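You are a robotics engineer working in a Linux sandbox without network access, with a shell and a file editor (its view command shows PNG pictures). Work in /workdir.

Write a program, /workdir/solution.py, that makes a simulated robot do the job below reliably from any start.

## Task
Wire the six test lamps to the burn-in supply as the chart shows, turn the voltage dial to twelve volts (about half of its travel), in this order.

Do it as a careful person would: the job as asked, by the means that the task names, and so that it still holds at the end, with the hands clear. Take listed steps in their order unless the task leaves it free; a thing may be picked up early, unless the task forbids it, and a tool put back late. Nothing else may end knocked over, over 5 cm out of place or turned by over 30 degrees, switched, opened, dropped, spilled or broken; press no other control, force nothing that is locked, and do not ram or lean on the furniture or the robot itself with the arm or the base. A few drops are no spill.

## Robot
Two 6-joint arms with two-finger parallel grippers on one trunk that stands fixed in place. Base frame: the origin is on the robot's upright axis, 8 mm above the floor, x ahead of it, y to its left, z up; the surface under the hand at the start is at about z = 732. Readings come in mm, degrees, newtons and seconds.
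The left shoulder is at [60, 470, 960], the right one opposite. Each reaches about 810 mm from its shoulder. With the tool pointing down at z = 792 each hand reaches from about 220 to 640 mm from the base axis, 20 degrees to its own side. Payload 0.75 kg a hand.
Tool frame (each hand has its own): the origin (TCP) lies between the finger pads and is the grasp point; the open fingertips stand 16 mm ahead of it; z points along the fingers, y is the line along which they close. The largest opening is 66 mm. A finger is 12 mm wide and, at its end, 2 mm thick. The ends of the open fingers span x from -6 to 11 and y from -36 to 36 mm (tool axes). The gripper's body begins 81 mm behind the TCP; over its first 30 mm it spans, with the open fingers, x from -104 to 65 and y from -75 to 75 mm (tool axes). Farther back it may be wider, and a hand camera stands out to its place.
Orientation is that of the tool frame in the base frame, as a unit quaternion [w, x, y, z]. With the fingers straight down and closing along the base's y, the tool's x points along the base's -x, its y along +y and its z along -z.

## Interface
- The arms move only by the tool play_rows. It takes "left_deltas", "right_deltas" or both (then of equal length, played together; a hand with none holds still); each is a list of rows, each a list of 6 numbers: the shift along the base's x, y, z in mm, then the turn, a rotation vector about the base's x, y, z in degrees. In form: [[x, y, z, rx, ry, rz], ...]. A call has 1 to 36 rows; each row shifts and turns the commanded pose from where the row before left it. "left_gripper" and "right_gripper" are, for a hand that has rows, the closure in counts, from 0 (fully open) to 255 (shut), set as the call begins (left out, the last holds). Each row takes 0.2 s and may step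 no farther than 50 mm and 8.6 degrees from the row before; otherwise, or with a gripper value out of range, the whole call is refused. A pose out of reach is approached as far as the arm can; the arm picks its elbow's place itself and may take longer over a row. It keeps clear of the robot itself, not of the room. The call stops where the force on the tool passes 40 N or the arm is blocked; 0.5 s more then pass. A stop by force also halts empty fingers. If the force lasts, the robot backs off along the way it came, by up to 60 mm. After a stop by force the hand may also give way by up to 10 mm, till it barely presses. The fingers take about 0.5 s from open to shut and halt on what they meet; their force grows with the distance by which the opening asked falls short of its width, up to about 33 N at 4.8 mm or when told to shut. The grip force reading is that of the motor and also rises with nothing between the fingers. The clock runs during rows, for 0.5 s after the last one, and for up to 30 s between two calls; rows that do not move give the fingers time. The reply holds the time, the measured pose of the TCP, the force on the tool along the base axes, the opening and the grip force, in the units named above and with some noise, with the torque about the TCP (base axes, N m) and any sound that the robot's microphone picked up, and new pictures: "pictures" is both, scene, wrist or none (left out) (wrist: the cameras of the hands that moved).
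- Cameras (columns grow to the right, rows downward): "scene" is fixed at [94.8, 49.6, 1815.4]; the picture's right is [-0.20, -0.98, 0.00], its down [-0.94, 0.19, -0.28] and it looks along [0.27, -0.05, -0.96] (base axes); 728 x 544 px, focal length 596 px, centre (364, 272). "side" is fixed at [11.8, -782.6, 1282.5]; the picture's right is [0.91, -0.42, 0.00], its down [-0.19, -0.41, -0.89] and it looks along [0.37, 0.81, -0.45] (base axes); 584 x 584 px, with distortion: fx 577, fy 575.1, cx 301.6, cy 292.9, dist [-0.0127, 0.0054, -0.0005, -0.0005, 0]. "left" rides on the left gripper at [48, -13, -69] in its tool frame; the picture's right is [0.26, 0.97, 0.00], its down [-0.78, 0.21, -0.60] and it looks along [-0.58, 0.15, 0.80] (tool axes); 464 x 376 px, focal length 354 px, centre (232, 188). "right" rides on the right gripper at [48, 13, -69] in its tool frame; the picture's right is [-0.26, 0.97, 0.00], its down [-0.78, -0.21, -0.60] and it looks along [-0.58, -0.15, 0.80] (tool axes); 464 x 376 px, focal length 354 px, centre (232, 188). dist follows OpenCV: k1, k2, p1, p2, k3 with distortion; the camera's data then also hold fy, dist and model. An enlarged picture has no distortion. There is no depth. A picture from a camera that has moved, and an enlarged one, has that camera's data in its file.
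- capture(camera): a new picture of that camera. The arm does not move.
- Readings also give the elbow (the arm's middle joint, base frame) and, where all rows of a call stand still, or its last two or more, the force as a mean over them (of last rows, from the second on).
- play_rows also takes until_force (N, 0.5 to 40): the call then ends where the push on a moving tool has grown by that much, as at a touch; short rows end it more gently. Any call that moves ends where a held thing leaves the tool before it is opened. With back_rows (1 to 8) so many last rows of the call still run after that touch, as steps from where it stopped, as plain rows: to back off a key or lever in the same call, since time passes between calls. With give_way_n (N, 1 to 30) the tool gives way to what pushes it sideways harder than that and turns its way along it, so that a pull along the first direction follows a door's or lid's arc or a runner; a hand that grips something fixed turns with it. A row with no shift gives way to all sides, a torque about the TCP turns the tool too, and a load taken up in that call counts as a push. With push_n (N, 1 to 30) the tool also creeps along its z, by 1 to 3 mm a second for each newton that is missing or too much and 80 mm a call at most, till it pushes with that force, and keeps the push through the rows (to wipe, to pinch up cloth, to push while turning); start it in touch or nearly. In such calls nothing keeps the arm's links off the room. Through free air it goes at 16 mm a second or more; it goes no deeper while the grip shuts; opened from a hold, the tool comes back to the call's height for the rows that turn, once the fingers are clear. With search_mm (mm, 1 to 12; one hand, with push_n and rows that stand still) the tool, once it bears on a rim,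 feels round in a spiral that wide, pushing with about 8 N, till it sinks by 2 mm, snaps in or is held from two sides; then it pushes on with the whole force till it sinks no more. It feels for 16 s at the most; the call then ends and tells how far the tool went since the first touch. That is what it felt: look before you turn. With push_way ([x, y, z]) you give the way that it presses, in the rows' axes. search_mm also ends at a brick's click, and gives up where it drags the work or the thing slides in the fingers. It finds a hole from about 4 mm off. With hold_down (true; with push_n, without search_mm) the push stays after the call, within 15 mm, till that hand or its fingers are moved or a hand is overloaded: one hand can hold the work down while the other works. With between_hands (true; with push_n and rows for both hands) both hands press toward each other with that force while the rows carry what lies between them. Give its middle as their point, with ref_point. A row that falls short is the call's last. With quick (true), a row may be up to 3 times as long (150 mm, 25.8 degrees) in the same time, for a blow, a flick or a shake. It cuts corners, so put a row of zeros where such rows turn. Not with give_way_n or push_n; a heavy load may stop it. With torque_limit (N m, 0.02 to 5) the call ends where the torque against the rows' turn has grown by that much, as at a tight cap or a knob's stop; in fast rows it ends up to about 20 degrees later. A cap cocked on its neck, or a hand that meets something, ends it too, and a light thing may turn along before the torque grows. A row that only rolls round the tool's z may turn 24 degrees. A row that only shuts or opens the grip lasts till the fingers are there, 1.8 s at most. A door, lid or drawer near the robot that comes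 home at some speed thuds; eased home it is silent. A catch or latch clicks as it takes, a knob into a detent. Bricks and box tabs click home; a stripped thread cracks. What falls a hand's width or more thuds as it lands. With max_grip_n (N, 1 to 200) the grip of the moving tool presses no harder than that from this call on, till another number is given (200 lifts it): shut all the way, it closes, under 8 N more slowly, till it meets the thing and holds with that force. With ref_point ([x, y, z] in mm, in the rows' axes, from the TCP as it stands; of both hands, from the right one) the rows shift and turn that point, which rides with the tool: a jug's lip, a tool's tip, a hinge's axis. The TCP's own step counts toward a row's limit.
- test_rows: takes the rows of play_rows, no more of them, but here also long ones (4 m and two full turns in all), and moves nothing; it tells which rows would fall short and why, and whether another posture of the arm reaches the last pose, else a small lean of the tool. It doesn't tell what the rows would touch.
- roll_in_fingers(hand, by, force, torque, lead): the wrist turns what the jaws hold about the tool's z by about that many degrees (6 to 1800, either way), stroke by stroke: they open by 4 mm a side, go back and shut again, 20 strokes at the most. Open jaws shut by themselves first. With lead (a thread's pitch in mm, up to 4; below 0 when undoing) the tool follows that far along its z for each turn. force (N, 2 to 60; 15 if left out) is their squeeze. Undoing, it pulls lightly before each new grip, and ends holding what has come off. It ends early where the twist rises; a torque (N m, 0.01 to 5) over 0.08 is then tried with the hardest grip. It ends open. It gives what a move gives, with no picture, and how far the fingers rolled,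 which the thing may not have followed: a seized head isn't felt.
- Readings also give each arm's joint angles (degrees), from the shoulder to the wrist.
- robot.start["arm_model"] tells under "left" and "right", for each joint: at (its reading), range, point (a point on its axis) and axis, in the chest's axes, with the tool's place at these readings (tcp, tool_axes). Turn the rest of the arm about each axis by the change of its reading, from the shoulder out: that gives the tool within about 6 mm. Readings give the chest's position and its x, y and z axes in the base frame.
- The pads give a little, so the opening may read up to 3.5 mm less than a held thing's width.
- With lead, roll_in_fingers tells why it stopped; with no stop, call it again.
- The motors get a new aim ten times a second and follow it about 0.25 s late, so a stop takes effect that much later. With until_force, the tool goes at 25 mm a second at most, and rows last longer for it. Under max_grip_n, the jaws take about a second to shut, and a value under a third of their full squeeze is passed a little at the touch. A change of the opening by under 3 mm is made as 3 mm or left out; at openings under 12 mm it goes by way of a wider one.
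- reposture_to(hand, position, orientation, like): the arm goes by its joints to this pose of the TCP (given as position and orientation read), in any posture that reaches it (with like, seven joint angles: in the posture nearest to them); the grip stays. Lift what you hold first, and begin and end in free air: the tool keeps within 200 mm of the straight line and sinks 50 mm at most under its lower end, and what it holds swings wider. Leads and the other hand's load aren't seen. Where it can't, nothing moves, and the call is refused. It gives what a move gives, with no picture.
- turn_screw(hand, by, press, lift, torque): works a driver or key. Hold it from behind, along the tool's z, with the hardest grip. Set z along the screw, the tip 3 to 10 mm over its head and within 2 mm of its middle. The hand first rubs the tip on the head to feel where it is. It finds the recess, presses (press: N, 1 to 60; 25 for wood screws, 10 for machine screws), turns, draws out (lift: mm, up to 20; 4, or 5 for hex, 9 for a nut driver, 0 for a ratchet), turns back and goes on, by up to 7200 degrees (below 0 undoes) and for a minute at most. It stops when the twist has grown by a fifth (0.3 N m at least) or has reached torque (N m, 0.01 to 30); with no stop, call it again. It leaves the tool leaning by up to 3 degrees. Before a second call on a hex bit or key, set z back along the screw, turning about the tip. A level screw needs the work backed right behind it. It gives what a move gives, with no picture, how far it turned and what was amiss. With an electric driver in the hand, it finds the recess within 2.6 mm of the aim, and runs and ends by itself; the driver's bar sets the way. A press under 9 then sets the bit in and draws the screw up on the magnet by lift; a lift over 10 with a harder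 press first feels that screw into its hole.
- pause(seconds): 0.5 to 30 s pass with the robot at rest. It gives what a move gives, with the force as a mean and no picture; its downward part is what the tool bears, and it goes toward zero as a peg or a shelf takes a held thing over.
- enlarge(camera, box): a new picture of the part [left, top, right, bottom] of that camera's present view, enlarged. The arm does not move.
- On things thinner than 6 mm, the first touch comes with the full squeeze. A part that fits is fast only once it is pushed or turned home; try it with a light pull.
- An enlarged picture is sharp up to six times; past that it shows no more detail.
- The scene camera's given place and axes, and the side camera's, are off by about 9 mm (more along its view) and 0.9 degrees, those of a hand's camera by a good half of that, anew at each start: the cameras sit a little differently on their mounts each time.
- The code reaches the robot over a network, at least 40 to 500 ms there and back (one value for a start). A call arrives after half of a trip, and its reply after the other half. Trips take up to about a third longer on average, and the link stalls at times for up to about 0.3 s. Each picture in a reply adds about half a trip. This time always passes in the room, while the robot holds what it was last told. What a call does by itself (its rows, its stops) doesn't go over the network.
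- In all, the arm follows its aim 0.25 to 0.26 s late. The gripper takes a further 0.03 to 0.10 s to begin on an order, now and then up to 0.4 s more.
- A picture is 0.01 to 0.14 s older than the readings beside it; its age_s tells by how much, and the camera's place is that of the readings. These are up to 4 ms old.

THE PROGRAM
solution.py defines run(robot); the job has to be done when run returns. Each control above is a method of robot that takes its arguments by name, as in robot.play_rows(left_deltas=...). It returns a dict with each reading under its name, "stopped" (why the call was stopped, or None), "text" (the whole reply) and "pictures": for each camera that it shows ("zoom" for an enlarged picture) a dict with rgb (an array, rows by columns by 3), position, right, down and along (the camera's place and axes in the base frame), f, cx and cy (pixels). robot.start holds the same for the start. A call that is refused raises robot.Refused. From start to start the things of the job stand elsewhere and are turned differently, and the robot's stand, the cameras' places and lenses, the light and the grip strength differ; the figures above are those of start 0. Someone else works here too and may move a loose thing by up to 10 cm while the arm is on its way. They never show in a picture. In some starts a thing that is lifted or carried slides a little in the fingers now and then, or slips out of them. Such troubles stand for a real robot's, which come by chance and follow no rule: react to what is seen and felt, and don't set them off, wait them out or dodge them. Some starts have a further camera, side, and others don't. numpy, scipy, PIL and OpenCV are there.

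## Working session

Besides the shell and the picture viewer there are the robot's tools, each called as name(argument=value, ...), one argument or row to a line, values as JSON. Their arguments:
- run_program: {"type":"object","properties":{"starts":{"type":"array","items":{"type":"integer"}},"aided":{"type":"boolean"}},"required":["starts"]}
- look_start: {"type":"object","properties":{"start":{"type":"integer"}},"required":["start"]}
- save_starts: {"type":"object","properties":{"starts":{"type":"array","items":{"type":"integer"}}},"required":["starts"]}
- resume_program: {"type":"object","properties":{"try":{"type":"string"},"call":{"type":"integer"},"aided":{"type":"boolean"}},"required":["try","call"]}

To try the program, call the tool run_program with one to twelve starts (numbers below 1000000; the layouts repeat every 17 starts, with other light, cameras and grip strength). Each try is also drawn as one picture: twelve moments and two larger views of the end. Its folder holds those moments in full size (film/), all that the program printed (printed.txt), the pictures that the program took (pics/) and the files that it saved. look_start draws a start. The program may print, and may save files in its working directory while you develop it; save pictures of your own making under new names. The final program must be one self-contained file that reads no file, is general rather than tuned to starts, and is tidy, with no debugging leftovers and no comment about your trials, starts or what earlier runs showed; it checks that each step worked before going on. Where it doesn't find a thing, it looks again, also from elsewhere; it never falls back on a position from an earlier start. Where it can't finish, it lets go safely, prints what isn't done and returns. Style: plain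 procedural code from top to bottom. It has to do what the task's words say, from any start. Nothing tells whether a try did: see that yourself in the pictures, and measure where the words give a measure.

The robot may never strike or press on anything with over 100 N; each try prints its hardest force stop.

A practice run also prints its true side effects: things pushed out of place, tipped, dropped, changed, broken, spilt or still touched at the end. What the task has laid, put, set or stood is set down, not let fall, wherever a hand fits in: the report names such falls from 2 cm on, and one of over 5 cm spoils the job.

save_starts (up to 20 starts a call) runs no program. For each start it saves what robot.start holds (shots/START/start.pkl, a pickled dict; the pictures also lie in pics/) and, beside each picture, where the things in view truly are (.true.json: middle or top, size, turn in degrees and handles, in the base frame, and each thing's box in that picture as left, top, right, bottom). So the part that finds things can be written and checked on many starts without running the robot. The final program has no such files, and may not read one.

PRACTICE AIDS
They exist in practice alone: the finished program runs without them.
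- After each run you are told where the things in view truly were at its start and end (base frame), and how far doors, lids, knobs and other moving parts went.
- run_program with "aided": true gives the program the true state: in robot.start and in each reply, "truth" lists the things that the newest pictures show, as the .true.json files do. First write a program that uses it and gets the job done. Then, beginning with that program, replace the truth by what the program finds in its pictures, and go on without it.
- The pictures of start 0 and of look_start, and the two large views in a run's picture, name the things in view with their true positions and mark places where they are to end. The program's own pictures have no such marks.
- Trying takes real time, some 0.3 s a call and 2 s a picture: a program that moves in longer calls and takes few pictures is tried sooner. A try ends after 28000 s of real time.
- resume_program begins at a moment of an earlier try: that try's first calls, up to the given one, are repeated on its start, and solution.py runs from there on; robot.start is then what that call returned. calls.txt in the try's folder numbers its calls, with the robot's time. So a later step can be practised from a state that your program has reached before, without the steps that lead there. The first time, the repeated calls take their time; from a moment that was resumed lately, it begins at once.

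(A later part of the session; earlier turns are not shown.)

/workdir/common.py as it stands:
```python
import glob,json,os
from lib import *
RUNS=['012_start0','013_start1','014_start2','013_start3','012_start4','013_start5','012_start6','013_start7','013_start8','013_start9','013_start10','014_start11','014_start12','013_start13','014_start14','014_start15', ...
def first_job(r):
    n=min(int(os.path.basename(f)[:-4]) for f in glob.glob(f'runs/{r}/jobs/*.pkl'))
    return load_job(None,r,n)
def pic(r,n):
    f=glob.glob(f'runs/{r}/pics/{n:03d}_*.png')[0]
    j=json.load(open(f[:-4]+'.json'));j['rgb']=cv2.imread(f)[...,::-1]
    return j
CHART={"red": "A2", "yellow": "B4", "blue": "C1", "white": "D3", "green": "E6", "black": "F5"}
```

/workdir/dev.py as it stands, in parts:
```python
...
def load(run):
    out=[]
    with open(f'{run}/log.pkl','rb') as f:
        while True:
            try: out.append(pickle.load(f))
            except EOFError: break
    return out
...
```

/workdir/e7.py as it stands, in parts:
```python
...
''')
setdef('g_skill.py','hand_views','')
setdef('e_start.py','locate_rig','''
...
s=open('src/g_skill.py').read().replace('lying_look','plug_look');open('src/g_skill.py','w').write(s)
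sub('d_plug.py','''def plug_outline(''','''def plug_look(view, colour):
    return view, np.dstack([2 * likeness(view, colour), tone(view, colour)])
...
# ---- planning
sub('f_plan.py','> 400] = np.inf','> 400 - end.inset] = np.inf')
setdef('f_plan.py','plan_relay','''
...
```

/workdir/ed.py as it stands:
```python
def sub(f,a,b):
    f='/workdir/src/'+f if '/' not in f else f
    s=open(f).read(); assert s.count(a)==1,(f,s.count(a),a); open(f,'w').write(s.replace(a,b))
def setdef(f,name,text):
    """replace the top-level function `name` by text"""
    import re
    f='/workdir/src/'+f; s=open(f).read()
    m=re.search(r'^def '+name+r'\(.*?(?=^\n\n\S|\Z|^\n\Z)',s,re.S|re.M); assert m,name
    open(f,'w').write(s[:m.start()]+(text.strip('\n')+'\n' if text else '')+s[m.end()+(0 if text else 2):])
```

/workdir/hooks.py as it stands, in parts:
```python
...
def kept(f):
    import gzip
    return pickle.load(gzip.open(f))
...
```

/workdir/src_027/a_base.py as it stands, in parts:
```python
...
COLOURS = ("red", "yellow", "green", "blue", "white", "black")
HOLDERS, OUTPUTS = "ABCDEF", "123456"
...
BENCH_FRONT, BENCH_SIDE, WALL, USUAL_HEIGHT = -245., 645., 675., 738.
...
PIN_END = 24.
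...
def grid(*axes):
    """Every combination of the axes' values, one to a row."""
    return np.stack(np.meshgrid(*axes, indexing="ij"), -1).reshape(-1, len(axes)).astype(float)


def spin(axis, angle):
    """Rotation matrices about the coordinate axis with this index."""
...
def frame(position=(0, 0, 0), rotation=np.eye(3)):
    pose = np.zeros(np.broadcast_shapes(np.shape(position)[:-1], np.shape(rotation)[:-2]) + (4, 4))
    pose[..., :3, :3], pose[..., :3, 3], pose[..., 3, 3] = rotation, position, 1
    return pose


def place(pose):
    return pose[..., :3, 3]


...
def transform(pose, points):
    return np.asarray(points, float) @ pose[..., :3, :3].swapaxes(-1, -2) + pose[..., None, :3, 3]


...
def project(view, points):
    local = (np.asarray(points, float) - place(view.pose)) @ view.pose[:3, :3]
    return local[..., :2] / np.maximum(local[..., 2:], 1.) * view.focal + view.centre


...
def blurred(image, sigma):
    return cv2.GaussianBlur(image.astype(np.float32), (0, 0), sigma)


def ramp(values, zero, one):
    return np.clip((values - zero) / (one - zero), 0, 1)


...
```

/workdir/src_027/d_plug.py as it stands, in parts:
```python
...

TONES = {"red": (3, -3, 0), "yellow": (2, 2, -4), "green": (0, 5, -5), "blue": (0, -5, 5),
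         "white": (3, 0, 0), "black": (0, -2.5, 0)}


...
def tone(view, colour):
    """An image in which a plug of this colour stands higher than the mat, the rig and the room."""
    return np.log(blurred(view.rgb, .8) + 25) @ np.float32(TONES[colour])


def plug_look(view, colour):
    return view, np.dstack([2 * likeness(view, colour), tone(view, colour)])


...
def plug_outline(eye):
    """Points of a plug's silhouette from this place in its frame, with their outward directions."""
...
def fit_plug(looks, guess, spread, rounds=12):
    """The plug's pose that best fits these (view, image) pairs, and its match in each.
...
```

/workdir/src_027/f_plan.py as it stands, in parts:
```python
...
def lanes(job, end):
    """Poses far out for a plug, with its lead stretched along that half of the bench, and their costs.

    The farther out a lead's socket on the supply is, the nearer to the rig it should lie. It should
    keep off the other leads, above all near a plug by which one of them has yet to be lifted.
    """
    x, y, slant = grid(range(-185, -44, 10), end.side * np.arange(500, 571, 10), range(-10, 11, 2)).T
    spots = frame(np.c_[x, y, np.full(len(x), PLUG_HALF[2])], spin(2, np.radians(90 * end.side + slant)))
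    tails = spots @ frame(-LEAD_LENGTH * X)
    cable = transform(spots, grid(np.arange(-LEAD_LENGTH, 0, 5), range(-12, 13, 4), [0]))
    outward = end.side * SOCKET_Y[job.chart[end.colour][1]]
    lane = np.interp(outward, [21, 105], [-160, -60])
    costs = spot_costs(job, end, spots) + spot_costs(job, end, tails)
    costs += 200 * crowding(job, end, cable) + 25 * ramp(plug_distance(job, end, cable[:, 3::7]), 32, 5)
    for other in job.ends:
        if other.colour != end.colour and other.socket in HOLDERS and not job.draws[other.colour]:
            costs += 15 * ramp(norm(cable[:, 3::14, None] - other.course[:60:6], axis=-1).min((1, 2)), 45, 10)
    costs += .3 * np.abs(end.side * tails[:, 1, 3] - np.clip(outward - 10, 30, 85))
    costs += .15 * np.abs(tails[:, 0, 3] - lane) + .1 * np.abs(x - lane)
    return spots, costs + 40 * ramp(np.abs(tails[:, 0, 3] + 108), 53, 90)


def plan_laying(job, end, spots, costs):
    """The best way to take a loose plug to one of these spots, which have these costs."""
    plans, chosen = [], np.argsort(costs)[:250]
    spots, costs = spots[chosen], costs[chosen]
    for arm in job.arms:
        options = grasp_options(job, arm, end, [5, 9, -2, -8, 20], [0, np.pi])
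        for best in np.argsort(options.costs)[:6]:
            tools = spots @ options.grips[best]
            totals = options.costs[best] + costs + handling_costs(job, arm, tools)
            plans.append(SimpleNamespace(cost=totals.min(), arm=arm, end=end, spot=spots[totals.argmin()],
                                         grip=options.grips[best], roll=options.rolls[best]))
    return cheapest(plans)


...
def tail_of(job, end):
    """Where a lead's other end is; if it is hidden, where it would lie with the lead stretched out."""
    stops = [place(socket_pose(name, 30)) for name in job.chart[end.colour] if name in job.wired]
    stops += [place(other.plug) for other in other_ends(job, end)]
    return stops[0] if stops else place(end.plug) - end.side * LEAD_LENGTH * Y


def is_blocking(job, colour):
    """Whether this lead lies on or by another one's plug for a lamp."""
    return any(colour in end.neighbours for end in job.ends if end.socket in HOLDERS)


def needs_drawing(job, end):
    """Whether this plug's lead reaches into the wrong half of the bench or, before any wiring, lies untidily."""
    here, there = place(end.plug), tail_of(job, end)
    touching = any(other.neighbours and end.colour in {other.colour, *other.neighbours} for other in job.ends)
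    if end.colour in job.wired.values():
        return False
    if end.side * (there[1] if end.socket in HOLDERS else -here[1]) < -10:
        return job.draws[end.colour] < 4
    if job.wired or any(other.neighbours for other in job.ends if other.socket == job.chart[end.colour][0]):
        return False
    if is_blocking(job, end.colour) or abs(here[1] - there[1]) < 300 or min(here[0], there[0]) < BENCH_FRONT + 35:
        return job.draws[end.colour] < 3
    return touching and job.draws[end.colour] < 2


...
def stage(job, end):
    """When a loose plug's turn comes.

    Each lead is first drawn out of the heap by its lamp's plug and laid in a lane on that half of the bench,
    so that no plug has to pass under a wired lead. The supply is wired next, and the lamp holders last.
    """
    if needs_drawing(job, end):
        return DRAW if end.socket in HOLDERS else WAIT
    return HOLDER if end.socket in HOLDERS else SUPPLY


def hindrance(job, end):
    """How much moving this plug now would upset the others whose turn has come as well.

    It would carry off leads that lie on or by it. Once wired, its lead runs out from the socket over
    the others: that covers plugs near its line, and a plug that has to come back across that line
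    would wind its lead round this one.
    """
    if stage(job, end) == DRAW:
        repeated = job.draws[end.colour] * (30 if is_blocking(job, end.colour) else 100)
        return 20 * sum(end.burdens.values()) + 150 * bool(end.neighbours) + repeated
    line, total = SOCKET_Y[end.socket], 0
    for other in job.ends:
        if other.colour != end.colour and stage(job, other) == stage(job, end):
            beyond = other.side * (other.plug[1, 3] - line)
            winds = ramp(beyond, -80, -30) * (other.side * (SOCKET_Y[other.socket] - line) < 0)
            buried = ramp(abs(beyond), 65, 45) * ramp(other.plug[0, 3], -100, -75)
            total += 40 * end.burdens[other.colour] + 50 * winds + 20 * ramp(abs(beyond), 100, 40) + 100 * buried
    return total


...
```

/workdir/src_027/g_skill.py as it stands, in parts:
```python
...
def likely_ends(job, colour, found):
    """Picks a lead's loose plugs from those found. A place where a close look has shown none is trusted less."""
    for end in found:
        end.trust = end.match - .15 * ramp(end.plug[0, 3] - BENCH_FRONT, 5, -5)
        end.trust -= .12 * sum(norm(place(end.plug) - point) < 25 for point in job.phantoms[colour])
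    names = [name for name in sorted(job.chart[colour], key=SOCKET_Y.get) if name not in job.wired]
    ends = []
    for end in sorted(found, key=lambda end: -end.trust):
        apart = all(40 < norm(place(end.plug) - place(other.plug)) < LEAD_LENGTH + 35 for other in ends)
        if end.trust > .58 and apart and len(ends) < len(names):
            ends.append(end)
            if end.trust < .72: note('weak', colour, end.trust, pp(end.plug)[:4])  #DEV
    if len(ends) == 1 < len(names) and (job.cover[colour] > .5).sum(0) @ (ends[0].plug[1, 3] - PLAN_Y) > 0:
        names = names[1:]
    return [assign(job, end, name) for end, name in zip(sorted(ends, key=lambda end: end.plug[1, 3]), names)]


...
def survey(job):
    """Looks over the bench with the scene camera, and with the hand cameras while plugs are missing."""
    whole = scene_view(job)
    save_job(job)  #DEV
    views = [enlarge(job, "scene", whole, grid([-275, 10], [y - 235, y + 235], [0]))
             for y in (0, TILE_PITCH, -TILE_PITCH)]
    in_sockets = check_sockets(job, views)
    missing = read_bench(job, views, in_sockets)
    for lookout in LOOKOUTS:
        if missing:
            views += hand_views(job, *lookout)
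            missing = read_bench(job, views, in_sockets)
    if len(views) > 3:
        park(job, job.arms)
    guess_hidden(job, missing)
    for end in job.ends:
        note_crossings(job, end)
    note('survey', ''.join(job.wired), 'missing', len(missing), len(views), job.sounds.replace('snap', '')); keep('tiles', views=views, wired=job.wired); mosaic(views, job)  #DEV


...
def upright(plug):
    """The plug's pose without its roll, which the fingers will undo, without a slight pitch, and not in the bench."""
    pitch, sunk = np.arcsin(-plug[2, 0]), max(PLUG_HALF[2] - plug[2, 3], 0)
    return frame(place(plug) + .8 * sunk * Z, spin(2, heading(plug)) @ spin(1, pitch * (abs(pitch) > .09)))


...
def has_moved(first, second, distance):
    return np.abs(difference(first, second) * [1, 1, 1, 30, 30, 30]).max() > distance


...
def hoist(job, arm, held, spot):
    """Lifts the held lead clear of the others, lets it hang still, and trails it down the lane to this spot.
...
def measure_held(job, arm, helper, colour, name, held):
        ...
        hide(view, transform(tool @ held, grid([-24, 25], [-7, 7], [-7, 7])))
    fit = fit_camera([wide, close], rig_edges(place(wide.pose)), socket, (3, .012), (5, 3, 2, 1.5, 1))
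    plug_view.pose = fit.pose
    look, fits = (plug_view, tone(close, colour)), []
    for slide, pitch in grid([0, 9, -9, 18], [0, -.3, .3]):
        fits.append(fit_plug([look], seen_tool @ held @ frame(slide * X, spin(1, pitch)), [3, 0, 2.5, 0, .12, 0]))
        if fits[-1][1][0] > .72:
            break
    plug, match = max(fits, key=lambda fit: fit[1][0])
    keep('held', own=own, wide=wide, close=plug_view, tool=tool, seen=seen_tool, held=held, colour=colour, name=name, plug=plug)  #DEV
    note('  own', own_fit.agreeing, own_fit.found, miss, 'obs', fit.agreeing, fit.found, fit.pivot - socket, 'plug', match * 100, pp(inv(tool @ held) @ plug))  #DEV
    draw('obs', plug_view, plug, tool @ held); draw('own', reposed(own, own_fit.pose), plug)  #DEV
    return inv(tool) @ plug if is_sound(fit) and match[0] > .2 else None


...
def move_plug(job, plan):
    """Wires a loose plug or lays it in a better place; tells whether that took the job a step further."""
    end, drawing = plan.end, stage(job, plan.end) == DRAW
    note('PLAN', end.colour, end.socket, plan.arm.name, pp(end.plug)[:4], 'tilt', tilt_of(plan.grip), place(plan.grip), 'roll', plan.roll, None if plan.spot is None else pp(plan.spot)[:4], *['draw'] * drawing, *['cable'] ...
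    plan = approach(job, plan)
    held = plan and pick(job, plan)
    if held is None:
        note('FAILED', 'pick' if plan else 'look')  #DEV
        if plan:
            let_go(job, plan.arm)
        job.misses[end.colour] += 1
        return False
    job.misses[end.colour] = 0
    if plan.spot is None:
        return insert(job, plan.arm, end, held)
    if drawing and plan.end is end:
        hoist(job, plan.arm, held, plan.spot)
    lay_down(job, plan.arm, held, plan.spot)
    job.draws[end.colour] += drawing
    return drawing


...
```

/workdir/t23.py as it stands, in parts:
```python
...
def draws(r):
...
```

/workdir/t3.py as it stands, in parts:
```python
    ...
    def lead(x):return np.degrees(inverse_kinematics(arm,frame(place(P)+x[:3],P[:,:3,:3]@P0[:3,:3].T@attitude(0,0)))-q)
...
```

View /workdir/v/a.png

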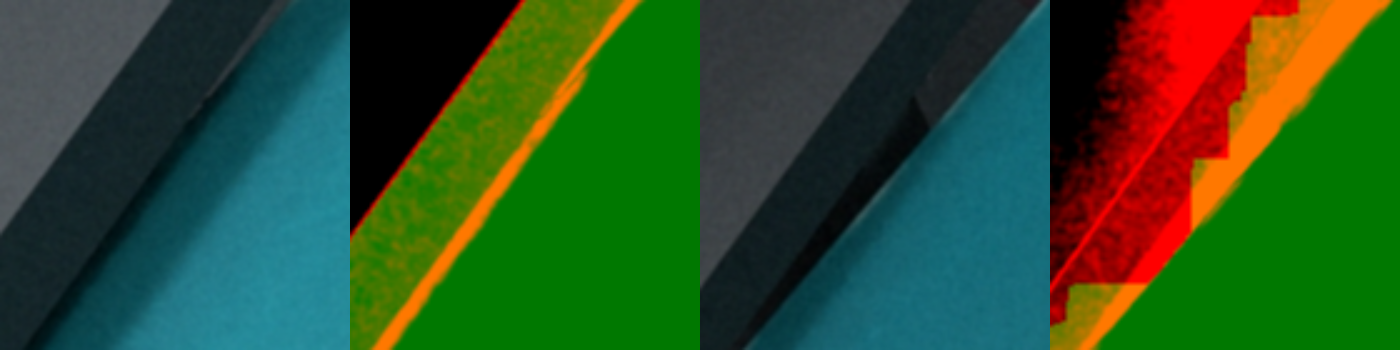

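View /workdir/v/b.png

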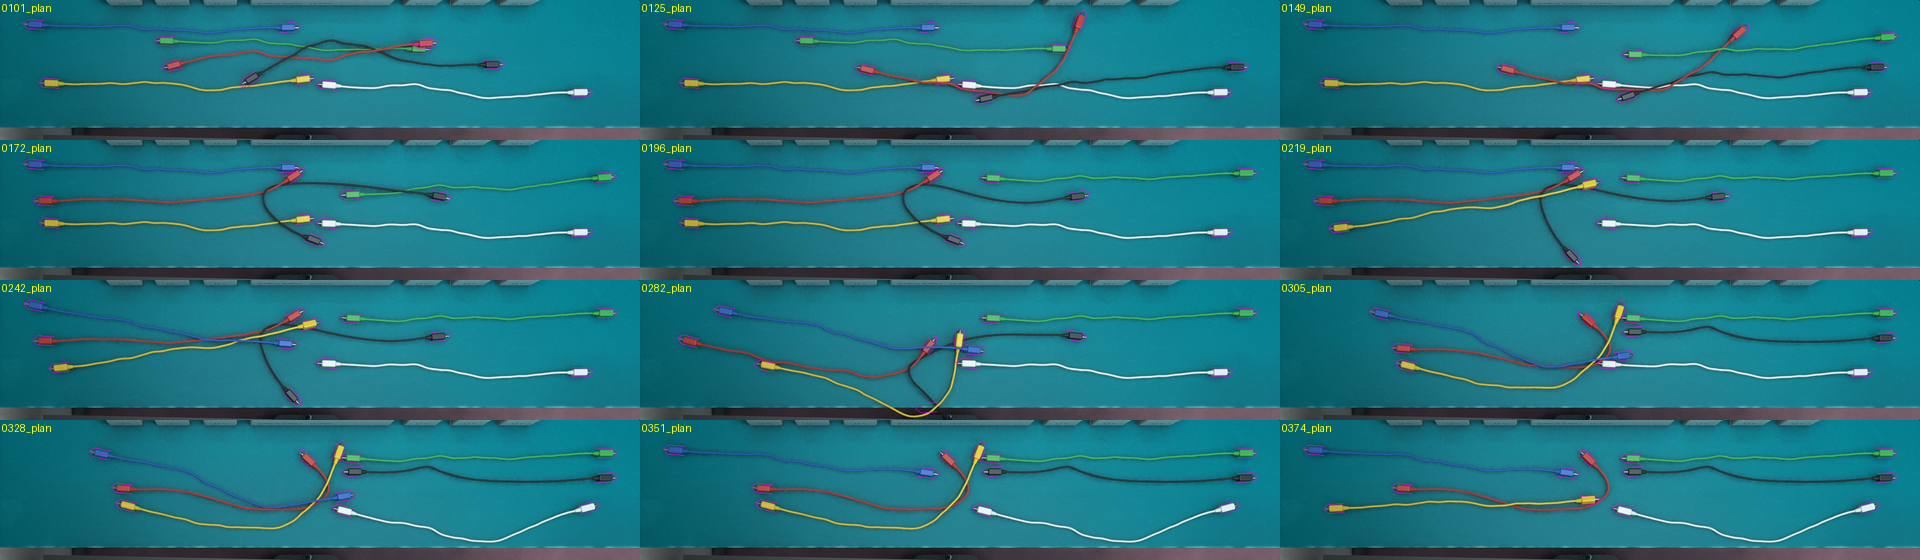

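```bash
cd /workdir && cat > e.py <<'EOF'
from ed import *
setdef('f_plan.py','needs_drawing','''
def draws_due(job, end):
    """How many draws this plug's lead is worth in all, as it lies now.

    It is worth most if it reaches into the wrong half of the bench. Before any wiring, it is also
    drawn if it is in another's way, is not stretched out, lies near the edge or touches another lead.
    """
    here, there = place(end.plug), tail_of(job, end)
    if end.colour in job.wired.values():
        return 0
    if end.side * (there[1] if end.socket in HOLDERS else -here[1]) < -10:
        return 4
    if job.wired or any(other.neighbours for other in job.ends if other.socket == job.chart[end.colour][0]):
        return 0
    blocking = any(end.colour in other.neighbours for other in job.ends if other.socket in HOLDERS)
    if blocking or abs(here[1] - there[1]) < 300 or min(here[0], there[0]) < BENCH_FRONT + 35:
        return 3
    return 2 * any(other.neighbours and end.colour in {other.colour, *other.neighbours} for other in job.ends)
''')
setdef('f_plan.py','is_blocking','')
sub('f_plan.py','    if needs_drawing(job, end):\n','    if job.draws[end.colour] < draws_due(job, end):\n')
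sub('f_plan.py','(30 if is_blocking(job, end.colour) else 100)','(30 if draws_due(job, end) > 2 else 100)')
sub('g_skill.py','''    """Picks a lead's loose plugs from those found. A place where a close look has shown none is trusted less."""
    for end in found:
        end.trust = end.match - .15 * ramp(end.plug[0, 3] - BENCH_FRONT, 5, -5)
''','''    """Picks a lead's loose plugs from those found.

    A find is trusted less by the dark gap along the bench's edge, and where a close look has shown no plug.
    """
    for end in found:
        end.trust = end.match - .2 * ramp(end.plug[0, 3] - BENCH_FRONT - 15 * (colour == "black"), 5, -5)
''')
sub('g_skill.py','''        if missing:
            views += hand_views''','''        if missing or min(end.trust for end in job.ends) < .66:
            views += hand_views''')
sub('g_skill.py','with the hand cameras while plugs are missing."""','with the hand cameras while plugs are missing or in doubt."""')
sub('f_plan.py','''    return spots, costs + 40 * ramp(np.abs(tails[:, 0, 3] + 108), 53, 90)
''','''    costs += 40 * ramp(np.abs(tails[:, 0, 3] + 108), 53, 90)
    leaning = spots[x < -120] @ frame(2.5 * Z, spin(0, np.radians(20 * end.side)))
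    return np.vstack([spots, leaning]), np.r_[costs, costs[x < -120] + 5]
''')
sub('f_plan.py','''    keep off the other leads, above all near a plug by which one of them has yet to be lifted.
''','''    keep off the other leads, above all near a plug by which one of them has yet to be lifted.
    In the lanes next to the robot the hand may lean, so that its arm need not fold so tightly.
''')
sub('f_plan.py','np.argsort(costs)[:250]','np.argsort(costs)[:320]')
sub('g_skill.py','hoist(job, plan.arm, held, plan.spot)','hoist(job, plan.arm, held, upright(plan.spot))')
EOF
python e.py; python build.py empty.py; python t15.py 027_start91:168:362:620 027_start93:172:196:242 025_start90:56 2>&1 | cut -c1-200;  python notes.py 027_start96 352 410 | cut -c1-150; python dm.py a 3 1 027_start96:352-400:obs
```

```text
== 027_start91 168
ranks whiteD*D:23/0
PLAN 11 white D 0 right [-178.2 -298.1 6.5 -91.2] tilt 10.00 [-4.2 0. -4.4] roll -14 [-165. -530. 9. -90.]
3.6 0.9
== 027_start91 362
traced black 5 152 [-123. -267. 6.5 90. ]
ranks yellow4:2/400
PLAN 401 yellow 4 0 left [-151.3 19.7 6.5 -91.9] tilt 20.00 [-3.7 0. -3.6] roll 0 None
5.0 0.1
== 027_start91 620
weak green 0.61 [-110.5 -221. 6.5 -85.1]
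traced black F 201 [ -85.4 -427. 6.5 -76. ]
ranks whiteD:75/866 greenE:51/870
PLAN 896 green E 0 right [-110.5 -221. 6.5 -85.1] tilt 15.00 [-4.9 0. -0.4] roll 0 None
2.4 1.6
== 027_start93 172
ranks greenE*E:6/50
PLAN 53 green E 0 right [ -64.2 -566.9 6.5 -85.7] tilt 20.00 [-3.7 0. -3.6] roll 0 [ -55. -570. 6.5 -90. ]
2.7 0.9
== 027_start93 196
ranks blackF*F:3/56
PLAN 58 black F 0 right [-101.7 -234.5 6.5 -79.9] tilt 20.00 [-3.7 0. -3.6] roll 0 [-115. -550. 6.5 -90. ]
2.4 1.0
== 027_start93 242
ranks blackF*F:3/90
PLAN 91 black F 0 right [-102.4 -235.7 6.5 -81.8] tilt 20.00 [-3.7 0. -3.6] roll 0 [-115. -550. 6.5 -90. ]
2.6 1.0
== 025_start90 56
ranks whiteD*D:19/0
PLAN 10 white D 0 right [-156.8 -335.3 6.5 -90.3] tilt 20.00 [-3.7 0. -3.6] roll -14 [-145. -520. 9. -88.]
2.9 1.0
[352] survey 12365 missing 0 3
[352] ranks yellow4:7/400
[352] PLAN yellow 4 left [-156.7 17.4 6.5 -86.2] tilt 45.00 [-3.3 0. -1.7] roll 0 None
[354] rig left 39 39 [0.3 0.7 1.3] [7. 5.1 4.9]
[354] side [84.8 82. 85.6 81. -5.8] [ 0.2 -3.4 2.4 -4.6 -5.8 25.7]
[356] both [85.8 89.1] [-0.3 2.8 -3.2 4.5 5.9 4.3] 5.66 1
[359] at [-0.6 -0.4 -0.6 -0.3 -0.2 -0. ] 22.80
[360] width 11.90
[361] insert 2.95 -8 67.87 [ -80.7 -158.6 114.5]
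[366] own 38 38 [-0.4 -0. -0.2] obs 173 174 [ 0.8 0.2 -1. ] plug [70.9] [ 12.6 0. 2.7 -0. -23.7 -0. ]
[371] pin [-0.7 0.5 0.4 -0.1 -0.1 0.1] [-12. 16. 2.] 0.00
[372] pin [ 2.1 -0.2 0.6 -0.1 -0.1 0.1] [-12. 17. 2.] 0.00
[373] pin [ 4.6 -0.1 -0.6 0.4 0.1 0. ] [-12. 17. 2.] 0.00
[374] pin [ 6.5 1.4 -1.8 0.3 0.4 0.1] [-11. 15. 3.] 0.00
[375] pin [10.6 0.9 0.4 -0. -0.1 0.1] [-6. 8. 2.] 1.18
[376] pin [13.4 0.3 0.3 -0.1 -0.3 0.1] [-13. 17. 2.] 1.18
[377] pin [13.5 -1.2 -1.3 0.2 0.3 -0.1] [-15. 17. 2.] 1.18
[378] pin [13.5 -1.4 -2.3 -0.3 0.3 0.1] [-1. -8. 4.] 5.50
[379] pin [13.7 -1.7 -2.2 -0.2 0.2 -0.2] [-13. 4. 2.] 9.99
[380] pin [13.7 -1.5 -2.6 -0.2 0.3 0. ] [-8. -8. 1.] 14.28
[381] pin [14.3 -0.2 -3.8 -0. 0.3 0.1] [ -5. -19. 1.] 18.63
[382] pin [14.2 0.5 -4.7 -0.2 0.4 0.2] [ -7. -20. 2.] 22.20
[383] pin [15.4 1.7 -3.7 0.2 0.2 0.1] [-23. -1. -3.] 26.81
[387] insert 6.23 -16 65.06 [ -68.4 -121.8 92.9]
[392] own 35 35 [0.6 0.1 0. ] obs 144 144 [ 0.2 0.1 -1.2] plug [81.6] [-2. 0.2 -0.9 0. 11.4 0. ]
[397] pin [-0.8 0.2 -0.2 0.2 -0.1 0.1] [-9. 13. 3.] 0.00
[398] pin [ 1.7 0.6 0.6 0.1 -0.1 0.1] [-9. 14. 3.] 0.00
[399] pin [ 3.5 -0.7 0.1 0.1 -0.1 0.1] [-9. 14. 3.] 0.00
[400] pin [ 8. 2.3 0.2 -0.1 0.1 0.1] [-6. 8. 4.] 1.18
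[401] pin [10.3 0.5 -0.2 -0.3 0.1 -0. ] [-9. 13. 3.] 1.18
[402] pin [12.1 0.9 -0.2 -0.3 0. -0.1] [-10. 13. 3.] 1.64
[403] pin [12.1 0.9 -0.3 0. 0.2 0.1] [-15. 16. 5.] 2.92
[404] pin [12.2 0.8 -0.4 0.2 0.2 0. ] [-14. 9. 4.] 7.29
[405] pin [12.3 0.8 -0.5 -0.3 0.4 0.2] [-18. 6. 5.] 11.57
[406] pin [12.7 0.7 -0.3 -0.3 0.2 0.4] [-22. 6. 6.] 15.96
[407] pin [12.8 0.7 -0.2 -0. 0.1 0.3] [-25. 5. 6.] 19.83
[408] pin [13.2 0.5 0.1 -0.1 0.1 0.2] [-24. -2. 8.] 24.09
[409] pin [13.5 0.5 0.4 0.2 -0.2 0. ] [-31. 4. 7.] 27.88
[410] pin [13.5 0.1 0.5 0.3 -0.3 -0.5] [-33. 3. 6.] 31.76
```

View /workdir/v/a.png

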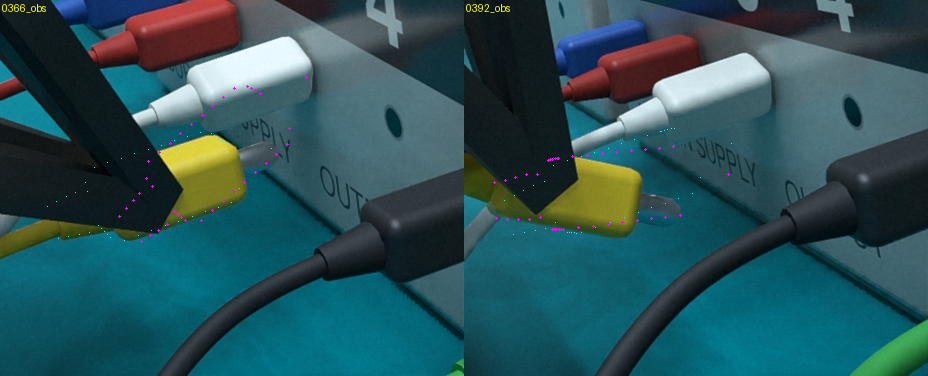

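```bash
cd /workdir && cat > t34.py <<'EOF'
from common import *
import sys
rows=[]
for f in sorted(glob.glob('runs/02[457]*/kept/*held*'))+sorted(glob.glob('runs/01[5-9]*/kept/*held*')):
    k=kept(f);c=k['colour'];v=k['close'];base=k['seen']@k['held']
    out=[]
    for look in ((v,tone(v,c)),plug_look(v,c)):
        p,m=fit_plug([look],base,[3,0,2.5,0,.12,0]);d=pp(inv(base)@p)
        pin=(inv(base)@p@frame(PIN_END*X))[:3,3]
        out+=[m[0],d[0],d[2],d[4],pin[2]]
    d=pp(inv(base)@k['plug'])
    rows.append((f[5:],c,out,d))
pickle.dump(rows,open('held.pkl','wb'))
EOF
timeout 570 python t34.py; cat > t35.py <<'EOF'
from common import *
rows=pickle.load(open('held.pkl','rb'))
np.set_printoptions(precision=2,suppress=True,linewidth=200)
for c in COLOURS:
    a=np.array([r[2] for r in rows if r[1]==c]);print(c,len(a),'tone',np.percentile(a[:,0],[0,2,10,50]),'both',np.percentile(a[:,5],[0,2,10,50]),'dpinz',np.percentile(a[:,9]-a[:,4],[2,50,98]),'dx',np.percentile(a[:,6]-a[:,1],[2,50,98]))
for f,c,o,d in rows:
    if abs(d[0]-o[1])>2 or abs(d[4]-o[3])>4 or abs(d[0])>5 or abs(d[4])>9 or abs(o[9]-o[4])>1.2:print(f.replace('/kept/',' ')[:18],c,np.array(o),d[[0,2,4]])
EOF
python t35.py
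```

```text
red 146 tone [0.81 0.88 0.95 0.98] both [0.71 0.81 0.83 0.88] dpinz [-0.07  0.45  1.01] dx [-0.56 -0.15  0.77]
yellow 148 tone [0.67 0.81 0.96 0.99] both [0.52 0.65 0.88 0.92] dpinz [-0.41  0.32  0.83] dx [-0.49 -0.13  0.7 ]
green 143 tone [0.72 0.82 0.86 0.89] both [0.72 0.8  0.85 0.89] dpinz [-0.14  0.    0.16] dx [-0.08  0.06  0.21]
blue 139 tone [0.73 0.77 0.81 0.86] both [0.75 0.78 0.82 0.86] dpinz [-0.25 -0.07  0.1 ] dx [-0.27 -0.01  0.18]
white 144 tone [0.45 0.6  0.75 0.87] both [0.4  0.46 0.51 0.62] dpinz [-1.35  0.46  2.3 ] dx [-0.86 -0.14  1.12]
black 144 tone [0.49 0.58 0.74 0.94] both [0.49 0.56 0.69 0.88] dpinz [-0.11  0.19  0.69] dx [-0.45 -0.03  0.64]
024_start70 0413_h white [ 0.84  0.11  0.17  0.15  0.11  0.52 -1.08  1.35 -2.79  2.52] [0.11 0.17 0.15]
024_start72 0549_h white [ 0.91  0.15 -1.43 -0.43 -1.25  0.61 -0.42 -0.74 -2.13  0.15] [ 0.15 -1.43 -0.43]
024_start81 0441_h white [ 0.45  5.61  2.12 -3.92  3.76  0.55  2.08  1.99 -1.01  2.41] [ -5.93   6.06 -11.35]
024_start81 0494_h white [ 0.5   2.31  2.83 -2.02  3.68  0.5   3.09  3.08 -0.5   3.29] [-2.89  2.7   2.46]
024_start82 0492_h black [0.7  0.04 2.6  2.21 1.68 0.56 0.21 2.69 1.71 1.97] [ 11.06   3.81 -16.54]
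024_start82 0522_h black [ 0.71  0.72  0.13  5.06 -1.98  0.68  0.69  0.37  5.3  -1.85] [-10.96   2.28  16.48]
024_start82 0547_h black [ 0.61 -0.53 -0.   -1.86  0.77  0.53 -0.44  0.13 -2.09  1.01] [ 10.29   1.87 -19.37]
024_start82 0635_h black [ 0.73 -0.36  1.38  1.22  0.87  0.55  2.17 -3.25 12.98 -8.64] [-0.36  1.38  1.22]
025_start75 0505_h white [ 0.84  0.11 -1.19 -2.51 -0.14  0.56 -0.45 -0.2  -4.66  1.75] [ 0.11 -1.19 -2.51]
025_start80 0412_h white [ 0.98  0.51 -0.09 -0.43  0.1   0.6   0.12  0.98 -3.53  2.46] [ 0.51 -0.09 -0.43]
025_start85 0489_h white [ 0.78  0.71 -1.26 -0.01 -1.25  0.51 -0.11 -0.32 -1.76  0.41] [ 0.71 -1.26 -0.01]
027_start100 0543_ white [ 0.85 -0.47 -0.7  -0.4  -0.53  0.52 -1.05  0.06 -2.35  1.04] [-0.47 -0.7  -0.4 ]
027_start101 0358_ white [ 0.85  0.04 -0.8  -4.92  1.26  0.55 -0.22  0.09 -7.3   3.13] [ 0.04 -0.8  -4.92]
027_start95 0618_h white [ 0.9   0.52 -0.61 -0.03 -0.59  0.63 -0.27  0.11 -2.07  0.98] [ 0.52 -0.61 -0.03]
027_start96 0366_h yellow [ 0.67  1.02 -0.5   0.34 -0.64  0.57  1.29 -0.38 -0.35 -0.23] [ 12.55   2.65 -23.68]
027_start96 0392_h yellow [ 0.82 -2.01 -0.98 11.41 -5.72  0.65  0.44 -1.54 10.25 -5.81] [-2.01 -0.98 11.41]
027_start96 0421_h yellow [  0.9  -10.91   0.01  18.76  -7.71   0.52  -4.82  -1.72  18.91  -9.5 ] [-10.91   0.01  18.76]
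027_start97 0430_h white [ 0.92 -0.79 -0.88 -0.27 -0.77  0.59 -1.46  0.13 -3.    1.38] [-0.79 -0.88 -0.27]
027_start98 0409_h white [ 0.86  1.03 -0.03 -0.53  0.19  0.76  2.14  2.    0.22  1.91] [ 1.03 -0.03 -0.53]
015_start10 0306_h green [  0.89   4.41   2.29 -10.01   6.46   0.88   4.58   2.27 -10.09   6.48] [  4.41   2.29 -10.01]
015_start10 0342_h red [ 0.99  1.49 -0.84  9.28 -4.72  0.94  1.74 -0.67  9.48 -4.63] [ 1.49 -0.84  9.28]
015_start10 0425_h white [ 0.69  0.35  0.42 -4.27  2.21  0.63  0.23  0.49 -4.14  2.23] [ 3.15  0.55 -3.31]
015_start10 0460_h yellow [  0.99   1.26  -5.88  11.7  -10.75   0.93   1.49  -5.83  12.27 -10.93] [ 1.26 -5.88 11.7 ]
015_start13 0078_h white [ 0.61 -0.26  0.01  0.18 -0.06  0.55 -0.    0.82  4.57 -1.1 ] [-0.16  0.8   4.7 ]
015_start13 0279_h blue [ 0.92  6.2   0.81 -1.41  1.39  0.93  6.21  0.8  -1.41  1.39] [ 6.2   0.81 -1.41]
015_start2 0081_he white [ 0.58 -4.36 -0.74 -2.57  0.34  0.6  -0.29  0.43  4.98 -1.65] [-0.2   0.33  6.79]
015_start2 0389_he black [ 0.97  6.12  1.54 -0.29  1.66  0.94  5.96  1.63 -0.07  1.66] [ 6.12  1.54 -0.29]
015_start4 0152_he white [ 0.89  0.74  0.42 -2.76  1.57  0.67  0.15  1.15 -4.17  2.89] [ 0.74  0.42 -2.76]
015_start4 0260_he blue [  0.87   5.79  -0.36 -12.44   4.81   0.87   5.8   -0.39 -12.41   4.77] [  5.79  -0.36 -12.44]
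015_start7 0153_he white [ 0.86  0.28 -0.26 -0.06 -0.24  0.52 -0.3   0.67 -1.44  1.28] [ 0.28 -0.26 -0.06]
016_start34 0436_h white [ 0.96  1.17 -1.42 -0.27 -1.31  0.82  0.99 -0.25  5.75 -2.65] [ 1.17 -1.42 -0.27]
016_start35 0597_h white [ 0.89  0.38 -0.1  -0.76  0.22  0.58 -0.41  0.8  -2.23  1.73] [ 0.38 -0.1  -0.76]
016_start36 0380_h red [  0.98   0.29  -0.13 -10.49   4.24   0.92   0.26   0.54 -11.82   5.45] [  0.29  -0.13 -10.49]
016_start36 0544_h white [  0.68  -0.63  -1.86 -13.3    3.66   0.58   0.22   0.32   2.68  -0.8 ] [-10.2   -3.55   2.99]
016_start36 0571_h white [ 0.94  7.1   2.04  9.44 -1.89  0.67 10.03  2.99  9.74 -1.07] [7.1  2.04 9.44]
016_start38 0757_h black [ 0.78  5.58 -0.41  7.36 -3.49  0.65  5.75 -0.11  8.83 -3.8 ] [ 5.58 -0.41  7.36]
016_start41 0342_h black [ 0.58  1.89  0.81 -0.35  0.96  0.57  1.93  0.96 -0.58  1.21] [ 7.44  1.05 -3.27]
016_start41 0564_h white [ 0.94  0.94 -0.89 -0.75 -0.58  0.76  0.52 -0.21 -1.99  0.63] [ 0.94 -0.89 -0.75]
016_start44 0705_h white [ 0.9   0.62 -0.43 -0.36 -0.28  0.59 -0.17  0.3  -1.51  0.93] [ 0.62 -0.43 -0.36]
016_start46 0450_h white [ 0.87 -1.27  0.09 -0.39  0.26  0.56 -1.33  1.79  0.64  1.53] [-1.27  0.09 -0.39]
016_start47 0341_h white [ 0.93 -0.21 -0.65 -0.42 -0.47  0.58 -0.51  0.37 -3.45  1.81] [-0.21 -0.65 -0.42]
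018_start51 0637_h white [ 0.85  0.91  1.08 -0.1   1.12  0.59  0.32  2.06 -2.77  3.22] [ 0.91  1.08 -0.1 ]
018_start51 1516_h red [  0.95   2.33  -0.37 -10.83   4.13   0.89   2.36  -0.   -11.56   4.81] [  2.33  -0.37 -10.83]
018_start52 0299_h black [ 0.67 -1.19  1.38  9.54 -2.6   0.64 -1.13  1.65  8.65 -1.96] [-1.19  1.38  9.54]
018_start53 0372_h red [  0.82  -1.7   -4.21 -14.79   1.92   0.79  -2.45  -2.48 -20.5    5.93] [ -1.7   -4.21 -14.79]
018_start56 0399_h white [ 0.96  0.85  0.25 -0.24  0.35  0.61  0.51  1.05 -2.46  2.08] [ 0.85  0.25 -0.24]
018_start57 0495_h white [ 0.82  0.12 -1.   -0.11 -0.95  0.55 -0.38 -0.37 -1.51  0.26] [ 0.12 -1.   -0.11]
018_start63 0423_h white [ 0.95 -0.59 -0.19 -0.12 -0.14  0.6  -0.99  0.71 -2.82  1.89] [-0.59 -0.19 -0.12]
018_start64 0362_h white [ 0.8  -0.41  0.47  3.7  -1.07  0.51 -1.07  3.46  5.53  1.14] [-0.41  0.47  3.7 ]
018_start67 0526_h white [ 0.86  3.19 -0.24 -1.17  0.25  0.5   2.15  0.79 -4.38  2.62] [ 3.19 -0.24 -1.17]
```

```bash
cd /workdir && cat > t36.py <<'EOF'
from common import *
rows=pickle.load(open('held.pkl','rb'))
np.set_printoptions(precision=2,suppress=True,linewidth=200)
ims=[]
for f,c,o,d in rows:
    if o[0]<=.72:
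        k=kept('runs/'+f);v=k['close'];base=k['seen']@k['held'];look=(v,tone(v,c))
        fits=[fit_plug([look],base@frame(s*X,spin(1,p)),[3,0,2.5,0,.12,0]) for s,p in grid([0,9,-9,18],[0,-.3,.3])]
        b=max(fits,key=lambda f:f[1][0])
        print(f[:11],f[-13:-9],c,np.array([fits[0][1][0],b[1][0]]),pp(inv(base)@fits[0][0])[[0,2,4]],pp(inv(base)@b[0])[[0,2,4]])
        if has_moved(fits[0][0],b[0],3):
            im=v.rgb.copy()
            for p,col in((fits[0][0],(255,0,255)),(b[0],(255,255,0))):
                for u in project(v,transform(p,plug_outline(place(inv(p)@v.pose))[0])).astype(int):cv2.circle(im,tuple(map(int,u)),2,col,-1)
            cv2.putText(im,f[:11]+f[-13:-9],(5,20),0,.6,(255,255,0),1);ims.append(cv2.resize(im,(400,324)))
ims+=[ims[0]*0]*(-len(ims)%4)
cv2.imwrite('v/a.png',np.vstack([np.hstack(ims[i:i+4]) for i in range(0,len(ims),4)])[...,::-1])
EOF
python t36.py
```

```text
024_start69 0444 white [0.72 0.72] [ 0.17  1.7  -2.27] [ 0.17  1.7  -2.27]
024_start72 0326 black [0.66 0.66] [ 0.16 -0.13 -0.18] [ 0.16 -0.13 -0.18]
024_start76 0350 black [0.66 0.74] [-0.75 -0.02  0.41] [-0.65 -0.04 -0.47]
024_start81 0278 black [0.58 0.66] [ 0.07  0.3  -0.72] [ 0.24  0.29 -1.72]
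024_start81 0441 white [0.45 0.63] [ 5.61  2.12 -3.92] [ -5.93   6.06 -11.35]
024_start81 0494 white [0.5  0.79] [ 2.31  2.83 -2.02] [-4.73  6.2  -8.26]
024_start82 0492 black [0.7  0.74] [0.04 2.6  2.21] [ 11.1    3.8  -16.53]
024_start82 0522 black [0.71 0.84] [0.72 0.13 5.06] [-11.05   2.33  17.74]
024_start82 0547 black [0.61 0.63] [-0.53 -0.   -1.86] [ 10.29   1.87 -19.37]
027_start92 0464 white [0.72 0.72] [-0.93  0.69 -0.64] [-1.15  0.87  0.7 ]
027_start93 0465 black [0.49 0.49] [-0.73  1.66 -3.85] [-0.73  1.66 -3.85]
027_start96 0366 yellow [0.67 0.71] [ 1.02 -0.5   0.34] [ 12.55   2.65 -23.68]
015_start10 0425 white [0.69 0.75] [ 0.35  0.42 -4.27] [ 3.15  0.55 -3.31]
015_start13 0078 white [0.61 0.63] [-0.26  0.01  0.18] [-0.16  0.8   4.7 ]
015_start2/ 0081 white [0.58 0.79] [-4.36 -0.74 -2.57] [-0.2   0.33  6.79]
016_start35 0325 black [0.57 0.65] [ 1.64  0.16 -0.32] [ 1.96  0.14 -1.47]
016_start36 0544 white [0.68 0.74] [ -0.63  -1.86 -13.3 ] [-10.2   -3.55   2.99]
016_start41 0342 black [0.58 0.58] [ 1.89  0.81 -0.35] [ 7.44  1.05 -3.27]
016_start43 0500 white [0.72 0.72] [-0.02 -0.75 -0.85] [-0.02 -0.75 -0.85]
016_start47 0270 black [0.71 0.79] [ 0.48  0.72 -0.11] [ 0.46  0.82 -1.39]
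018_start52 0299 black [0.67 0.67] [-1.19  1.38  9.54] [-1.19  1.38  9.54]
018_start54 0550 white [0.68 0.68] [-0.28  1.11 -1.19] [-0.28  1.11 -1.19]
018_start66 0852 white [0.62 0.62] [-0.15 -0.43 -0.63] [-0.17 -0.43 -0.64]
```

View /workdir/v/a.png

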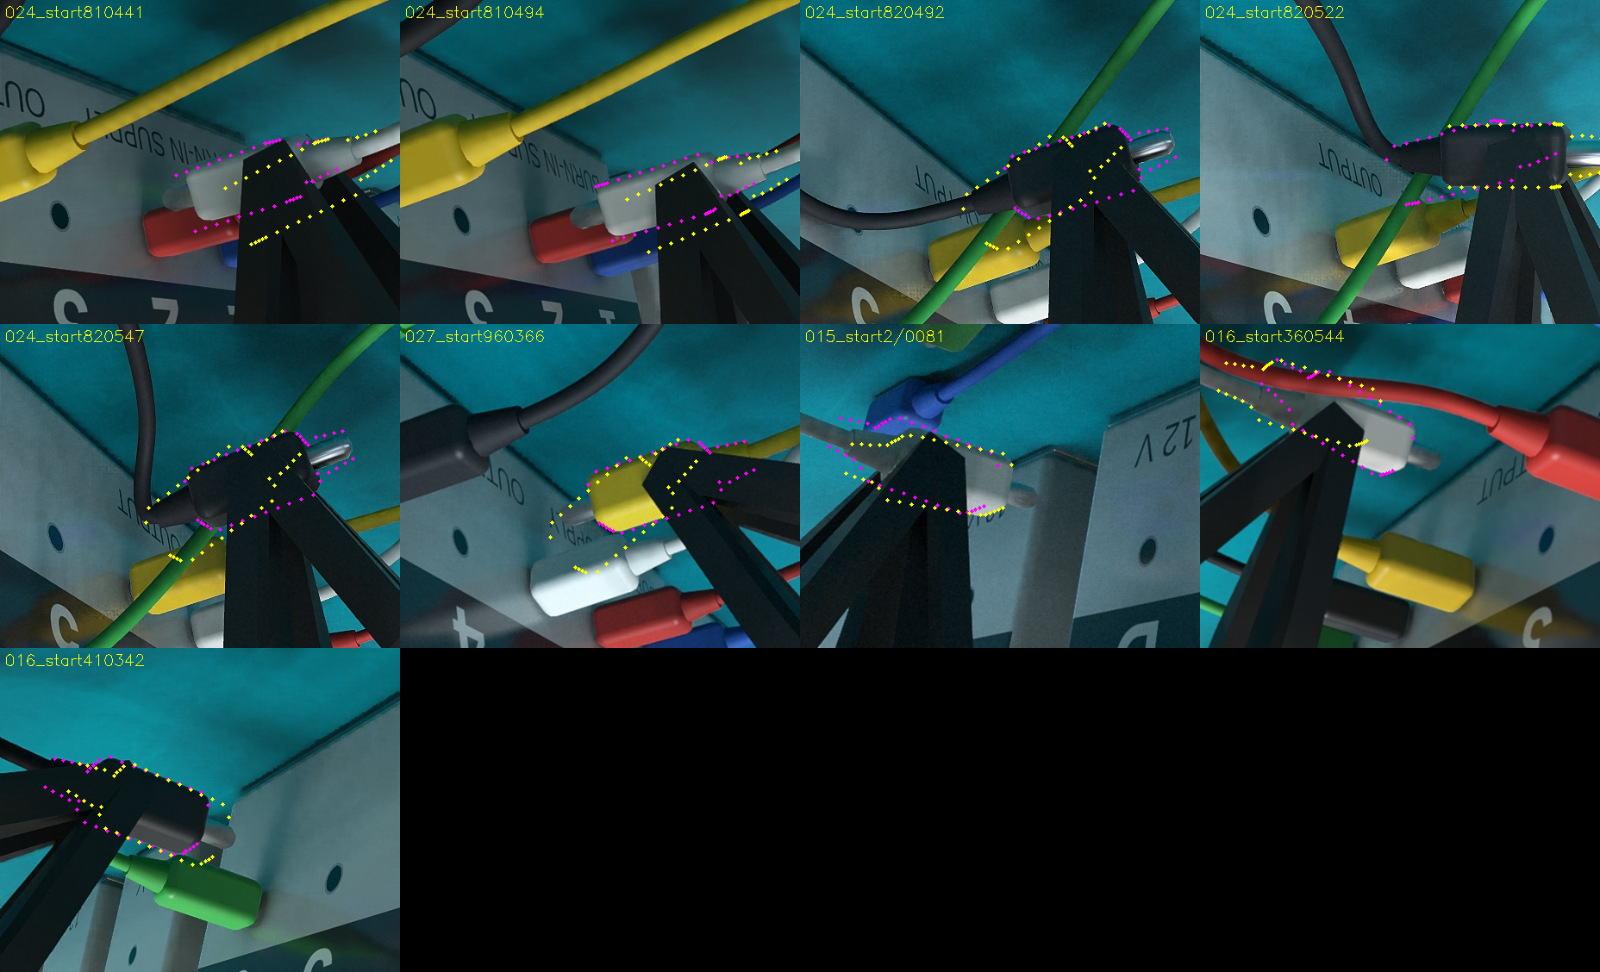

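```bash
cd /workdir && cat > e.py <<'EOF'
from ed import *
sub('d_plug.py','''TONES = {"red": (3, -3, 0), "yellow": (2, 2, -4), "green": (0, 5, -5), "blue": (0, -5, 5),
         "white": (3, 0, 0), "black": (0, -2.5, 0)}
''','''# For each colour, weights for a pixel's red, green and blue, and for the least and the greatest of these.
TONES = {"red": (3, -3, 0, 0, 0), "yellow": (2, 2, -4, 0, 0), "green": (0, 5, -5, 0, 0), "blue": (0, -5, 5, 0, 0),
         "white": (0, 0, 0, 3, 0), "black": (0, 0, 0, 0, -2.5)}
''')
sub('d_plug.py','''    return np.log(blurred(view.rgb, .8) + 25) @ np.float32(TONES[colour])
''','''    light = np.log(blurred(view.rgb, .8) + 25)
    return np.dstack([light, light.min(2), light.max(2)]) @ np.float32(TONES[colour])
''')
sub('g_skill.py','''    plug, match = max(fits, key=lambda fit: fit[1][0])
''','''    plug, match = max(fits, key=lambda fit: fit[1][0] + .15 * (fit is fits[0]))
''')
EOF
python e.py; python build.py empty.py; cat > t37.py <<'EOF'
from common import *
rows=pickle.load(open('held.pkl','rb'))
np.set_printoptions(precision=2,suppress=True,linewidth=200)
for col in ('white','black'):
    a=[]
    for f,c,o,d in rows:
        if c!=col:continue
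        k=kept('runs/'+f);v=k['close'];base=k['seen']@k['held']
        p,m=fit_plug([(v,tone(v,c))],base,[3,0,2.5,0,.12,0]);d=pp(inv(base)@p);pin=(inv(base)@p@frame(PIN_END*X))[2,3]
        a.append([m[0],m[0]-o[0],d[0]-o[1],pin-o[4]])
        if abs(pin-o[4])>.7 or m[0]<.65:print(f[:11],f[-13:-9],c,np.array(o[:5]),np.array([m[0],d[0],d[2],d[4],pin]))
    print(col,np.percentile(a,[0,2,50,98],0).T)
EOF
python t37.py &
cat > t38.py <<'EOF'
from common import *
np.set_printoptions(precision=2,suppress=True,linewidth=200)
res={c:[] for c in COLOURS}
for f in sorted(glob.glob('runs/02[457]*/kept/*pick*')):
    k=kept(f);c=k['colour']
    if c not in('black','white') and len(res[c])>25:continue
    looks=[plug_look(v,c) for v in k['looks']]
    p,m=fit_plug(looks,k['plug'],[3,3,3,.15,.12,.1],rounds=8)
    q,n=fit_plug(looks,p@frame(rotation=spin(2,np.pi)),[3,1,1,.05,.05,.05],rounds=5)
    res[c].append(m.sum()-n.sum())
    if m.sum()-n.sum()<.05:print(f[5:17],f[-13:-9],c,m,n)
for c in COLOURS:print(c,len(res[c]),np.percentile(res[c],[0,2,10,50]))
EOF
timeout 560 python t38.py; wait
```

```text
024_start81 0441 white [ 0.45  5.61  2.12 -3.92  3.76] [ 0.49  3.51  1.91 -4.03  3.6 ]
024_start81 0494 white [ 0.5   2.31  2.83 -2.02  3.68] [ 0.5   2.31  2.83 -2.02  3.68]
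024_start82 0423 white [ 0.77 -0.53 -0.35  0.71 -0.65] [ 0.77  0.08 -0.41 -1.89  0.38]
015_start10 0425 white [ 0.69  0.35  0.42 -4.27  2.21] [ 0.75  0.3   0.4  -2.21  1.32]
015_start13 0078 white [ 0.61 -0.26  0.01  0.18 -0.06] [ 0.61 -0.26  0.01  0.18 -0.06]
015_start2/ 0081 white [ 0.58 -4.36 -0.74 -2.57  0.34] [ 0.58 -4.36 -0.74 -2.57  0.34]
016_start36 0544 white [  0.68  -0.63  -1.86 -13.3    3.66] [ 0.71 -1.13 -0.36 -1.87  0.43]
018_start66 0852 white [ 0.62 -0.15 -0.43 -0.63 -0.17] [ 0.62 -0.15 -0.43 -0.63 -0.17]
white [[ 0.49  0.6   0.88  0.98]
 [-0.01 -0.    0.    0.05]
 [-2.1  -0.24  0.    0.01]
 [-3.23 -0.27  0.    0.01]]
024_start81 0278 black [ 0.58  0.07  0.3  -0.72  0.6 ] [ 0.58  0.07  0.31 -0.7   0.6 ]
024_start82 0547 black [ 0.61 -0.53 -0.   -1.86  0.77] [ 0.62 -0.53 -0.01 -1.86  0.77]
027_start93 0465 black [ 0.49 -0.73  1.66 -3.85  3.27] [ 0.49 -0.73  1.66 -3.86  3.28]
016_start35 0325 black [ 0.57  1.64  0.16 -0.32  0.3 ] [ 0.57  1.65  0.16 -0.31  0.29]
016_start41 0342 black [ 0.58  1.89  0.81 -0.35  0.96] [ 0.58  1.87  0.81 -0.37  0.97]
black [[ 0.49  0.58  0.94  0.99]
 [-0.08 -0.03  0.    0.01]
 [-0.46 -0.06 -0.    0.05]
 [-0.46 -0.08  0.01  0.11]]
024_start81/ 0268 black [0.67 0.84] [0.62 0.84]
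024_start82/ 0482 black [0.55 0.44] [0.54 0.52]
024_start83/ 0149 black [0.63 0.76] [0.59 0.77]
024_start84/ 0089 black [0.64 0.74] [0.58 0.78]
025_start90/ 0309 black [0.69 0.73] [0.63 0.74]
027_start101 0082 black [0.65 0.79] [0.59 0.81]
027_start95/ 0089 black [0.63 0.76] [0.57 0.77]
red 26 [0.1  0.11 0.12 0.16]
yellow 26 [0.12 0.12 0.13 0.18]
green 26 [0.2  0.2  0.21 0.23]
blue 26 [0.1  0.12 0.21 0.27]
white 115 [0.09 0.09 0.1  0.13]
black 119 [-0.06  0.04  0.06  0.12]
```

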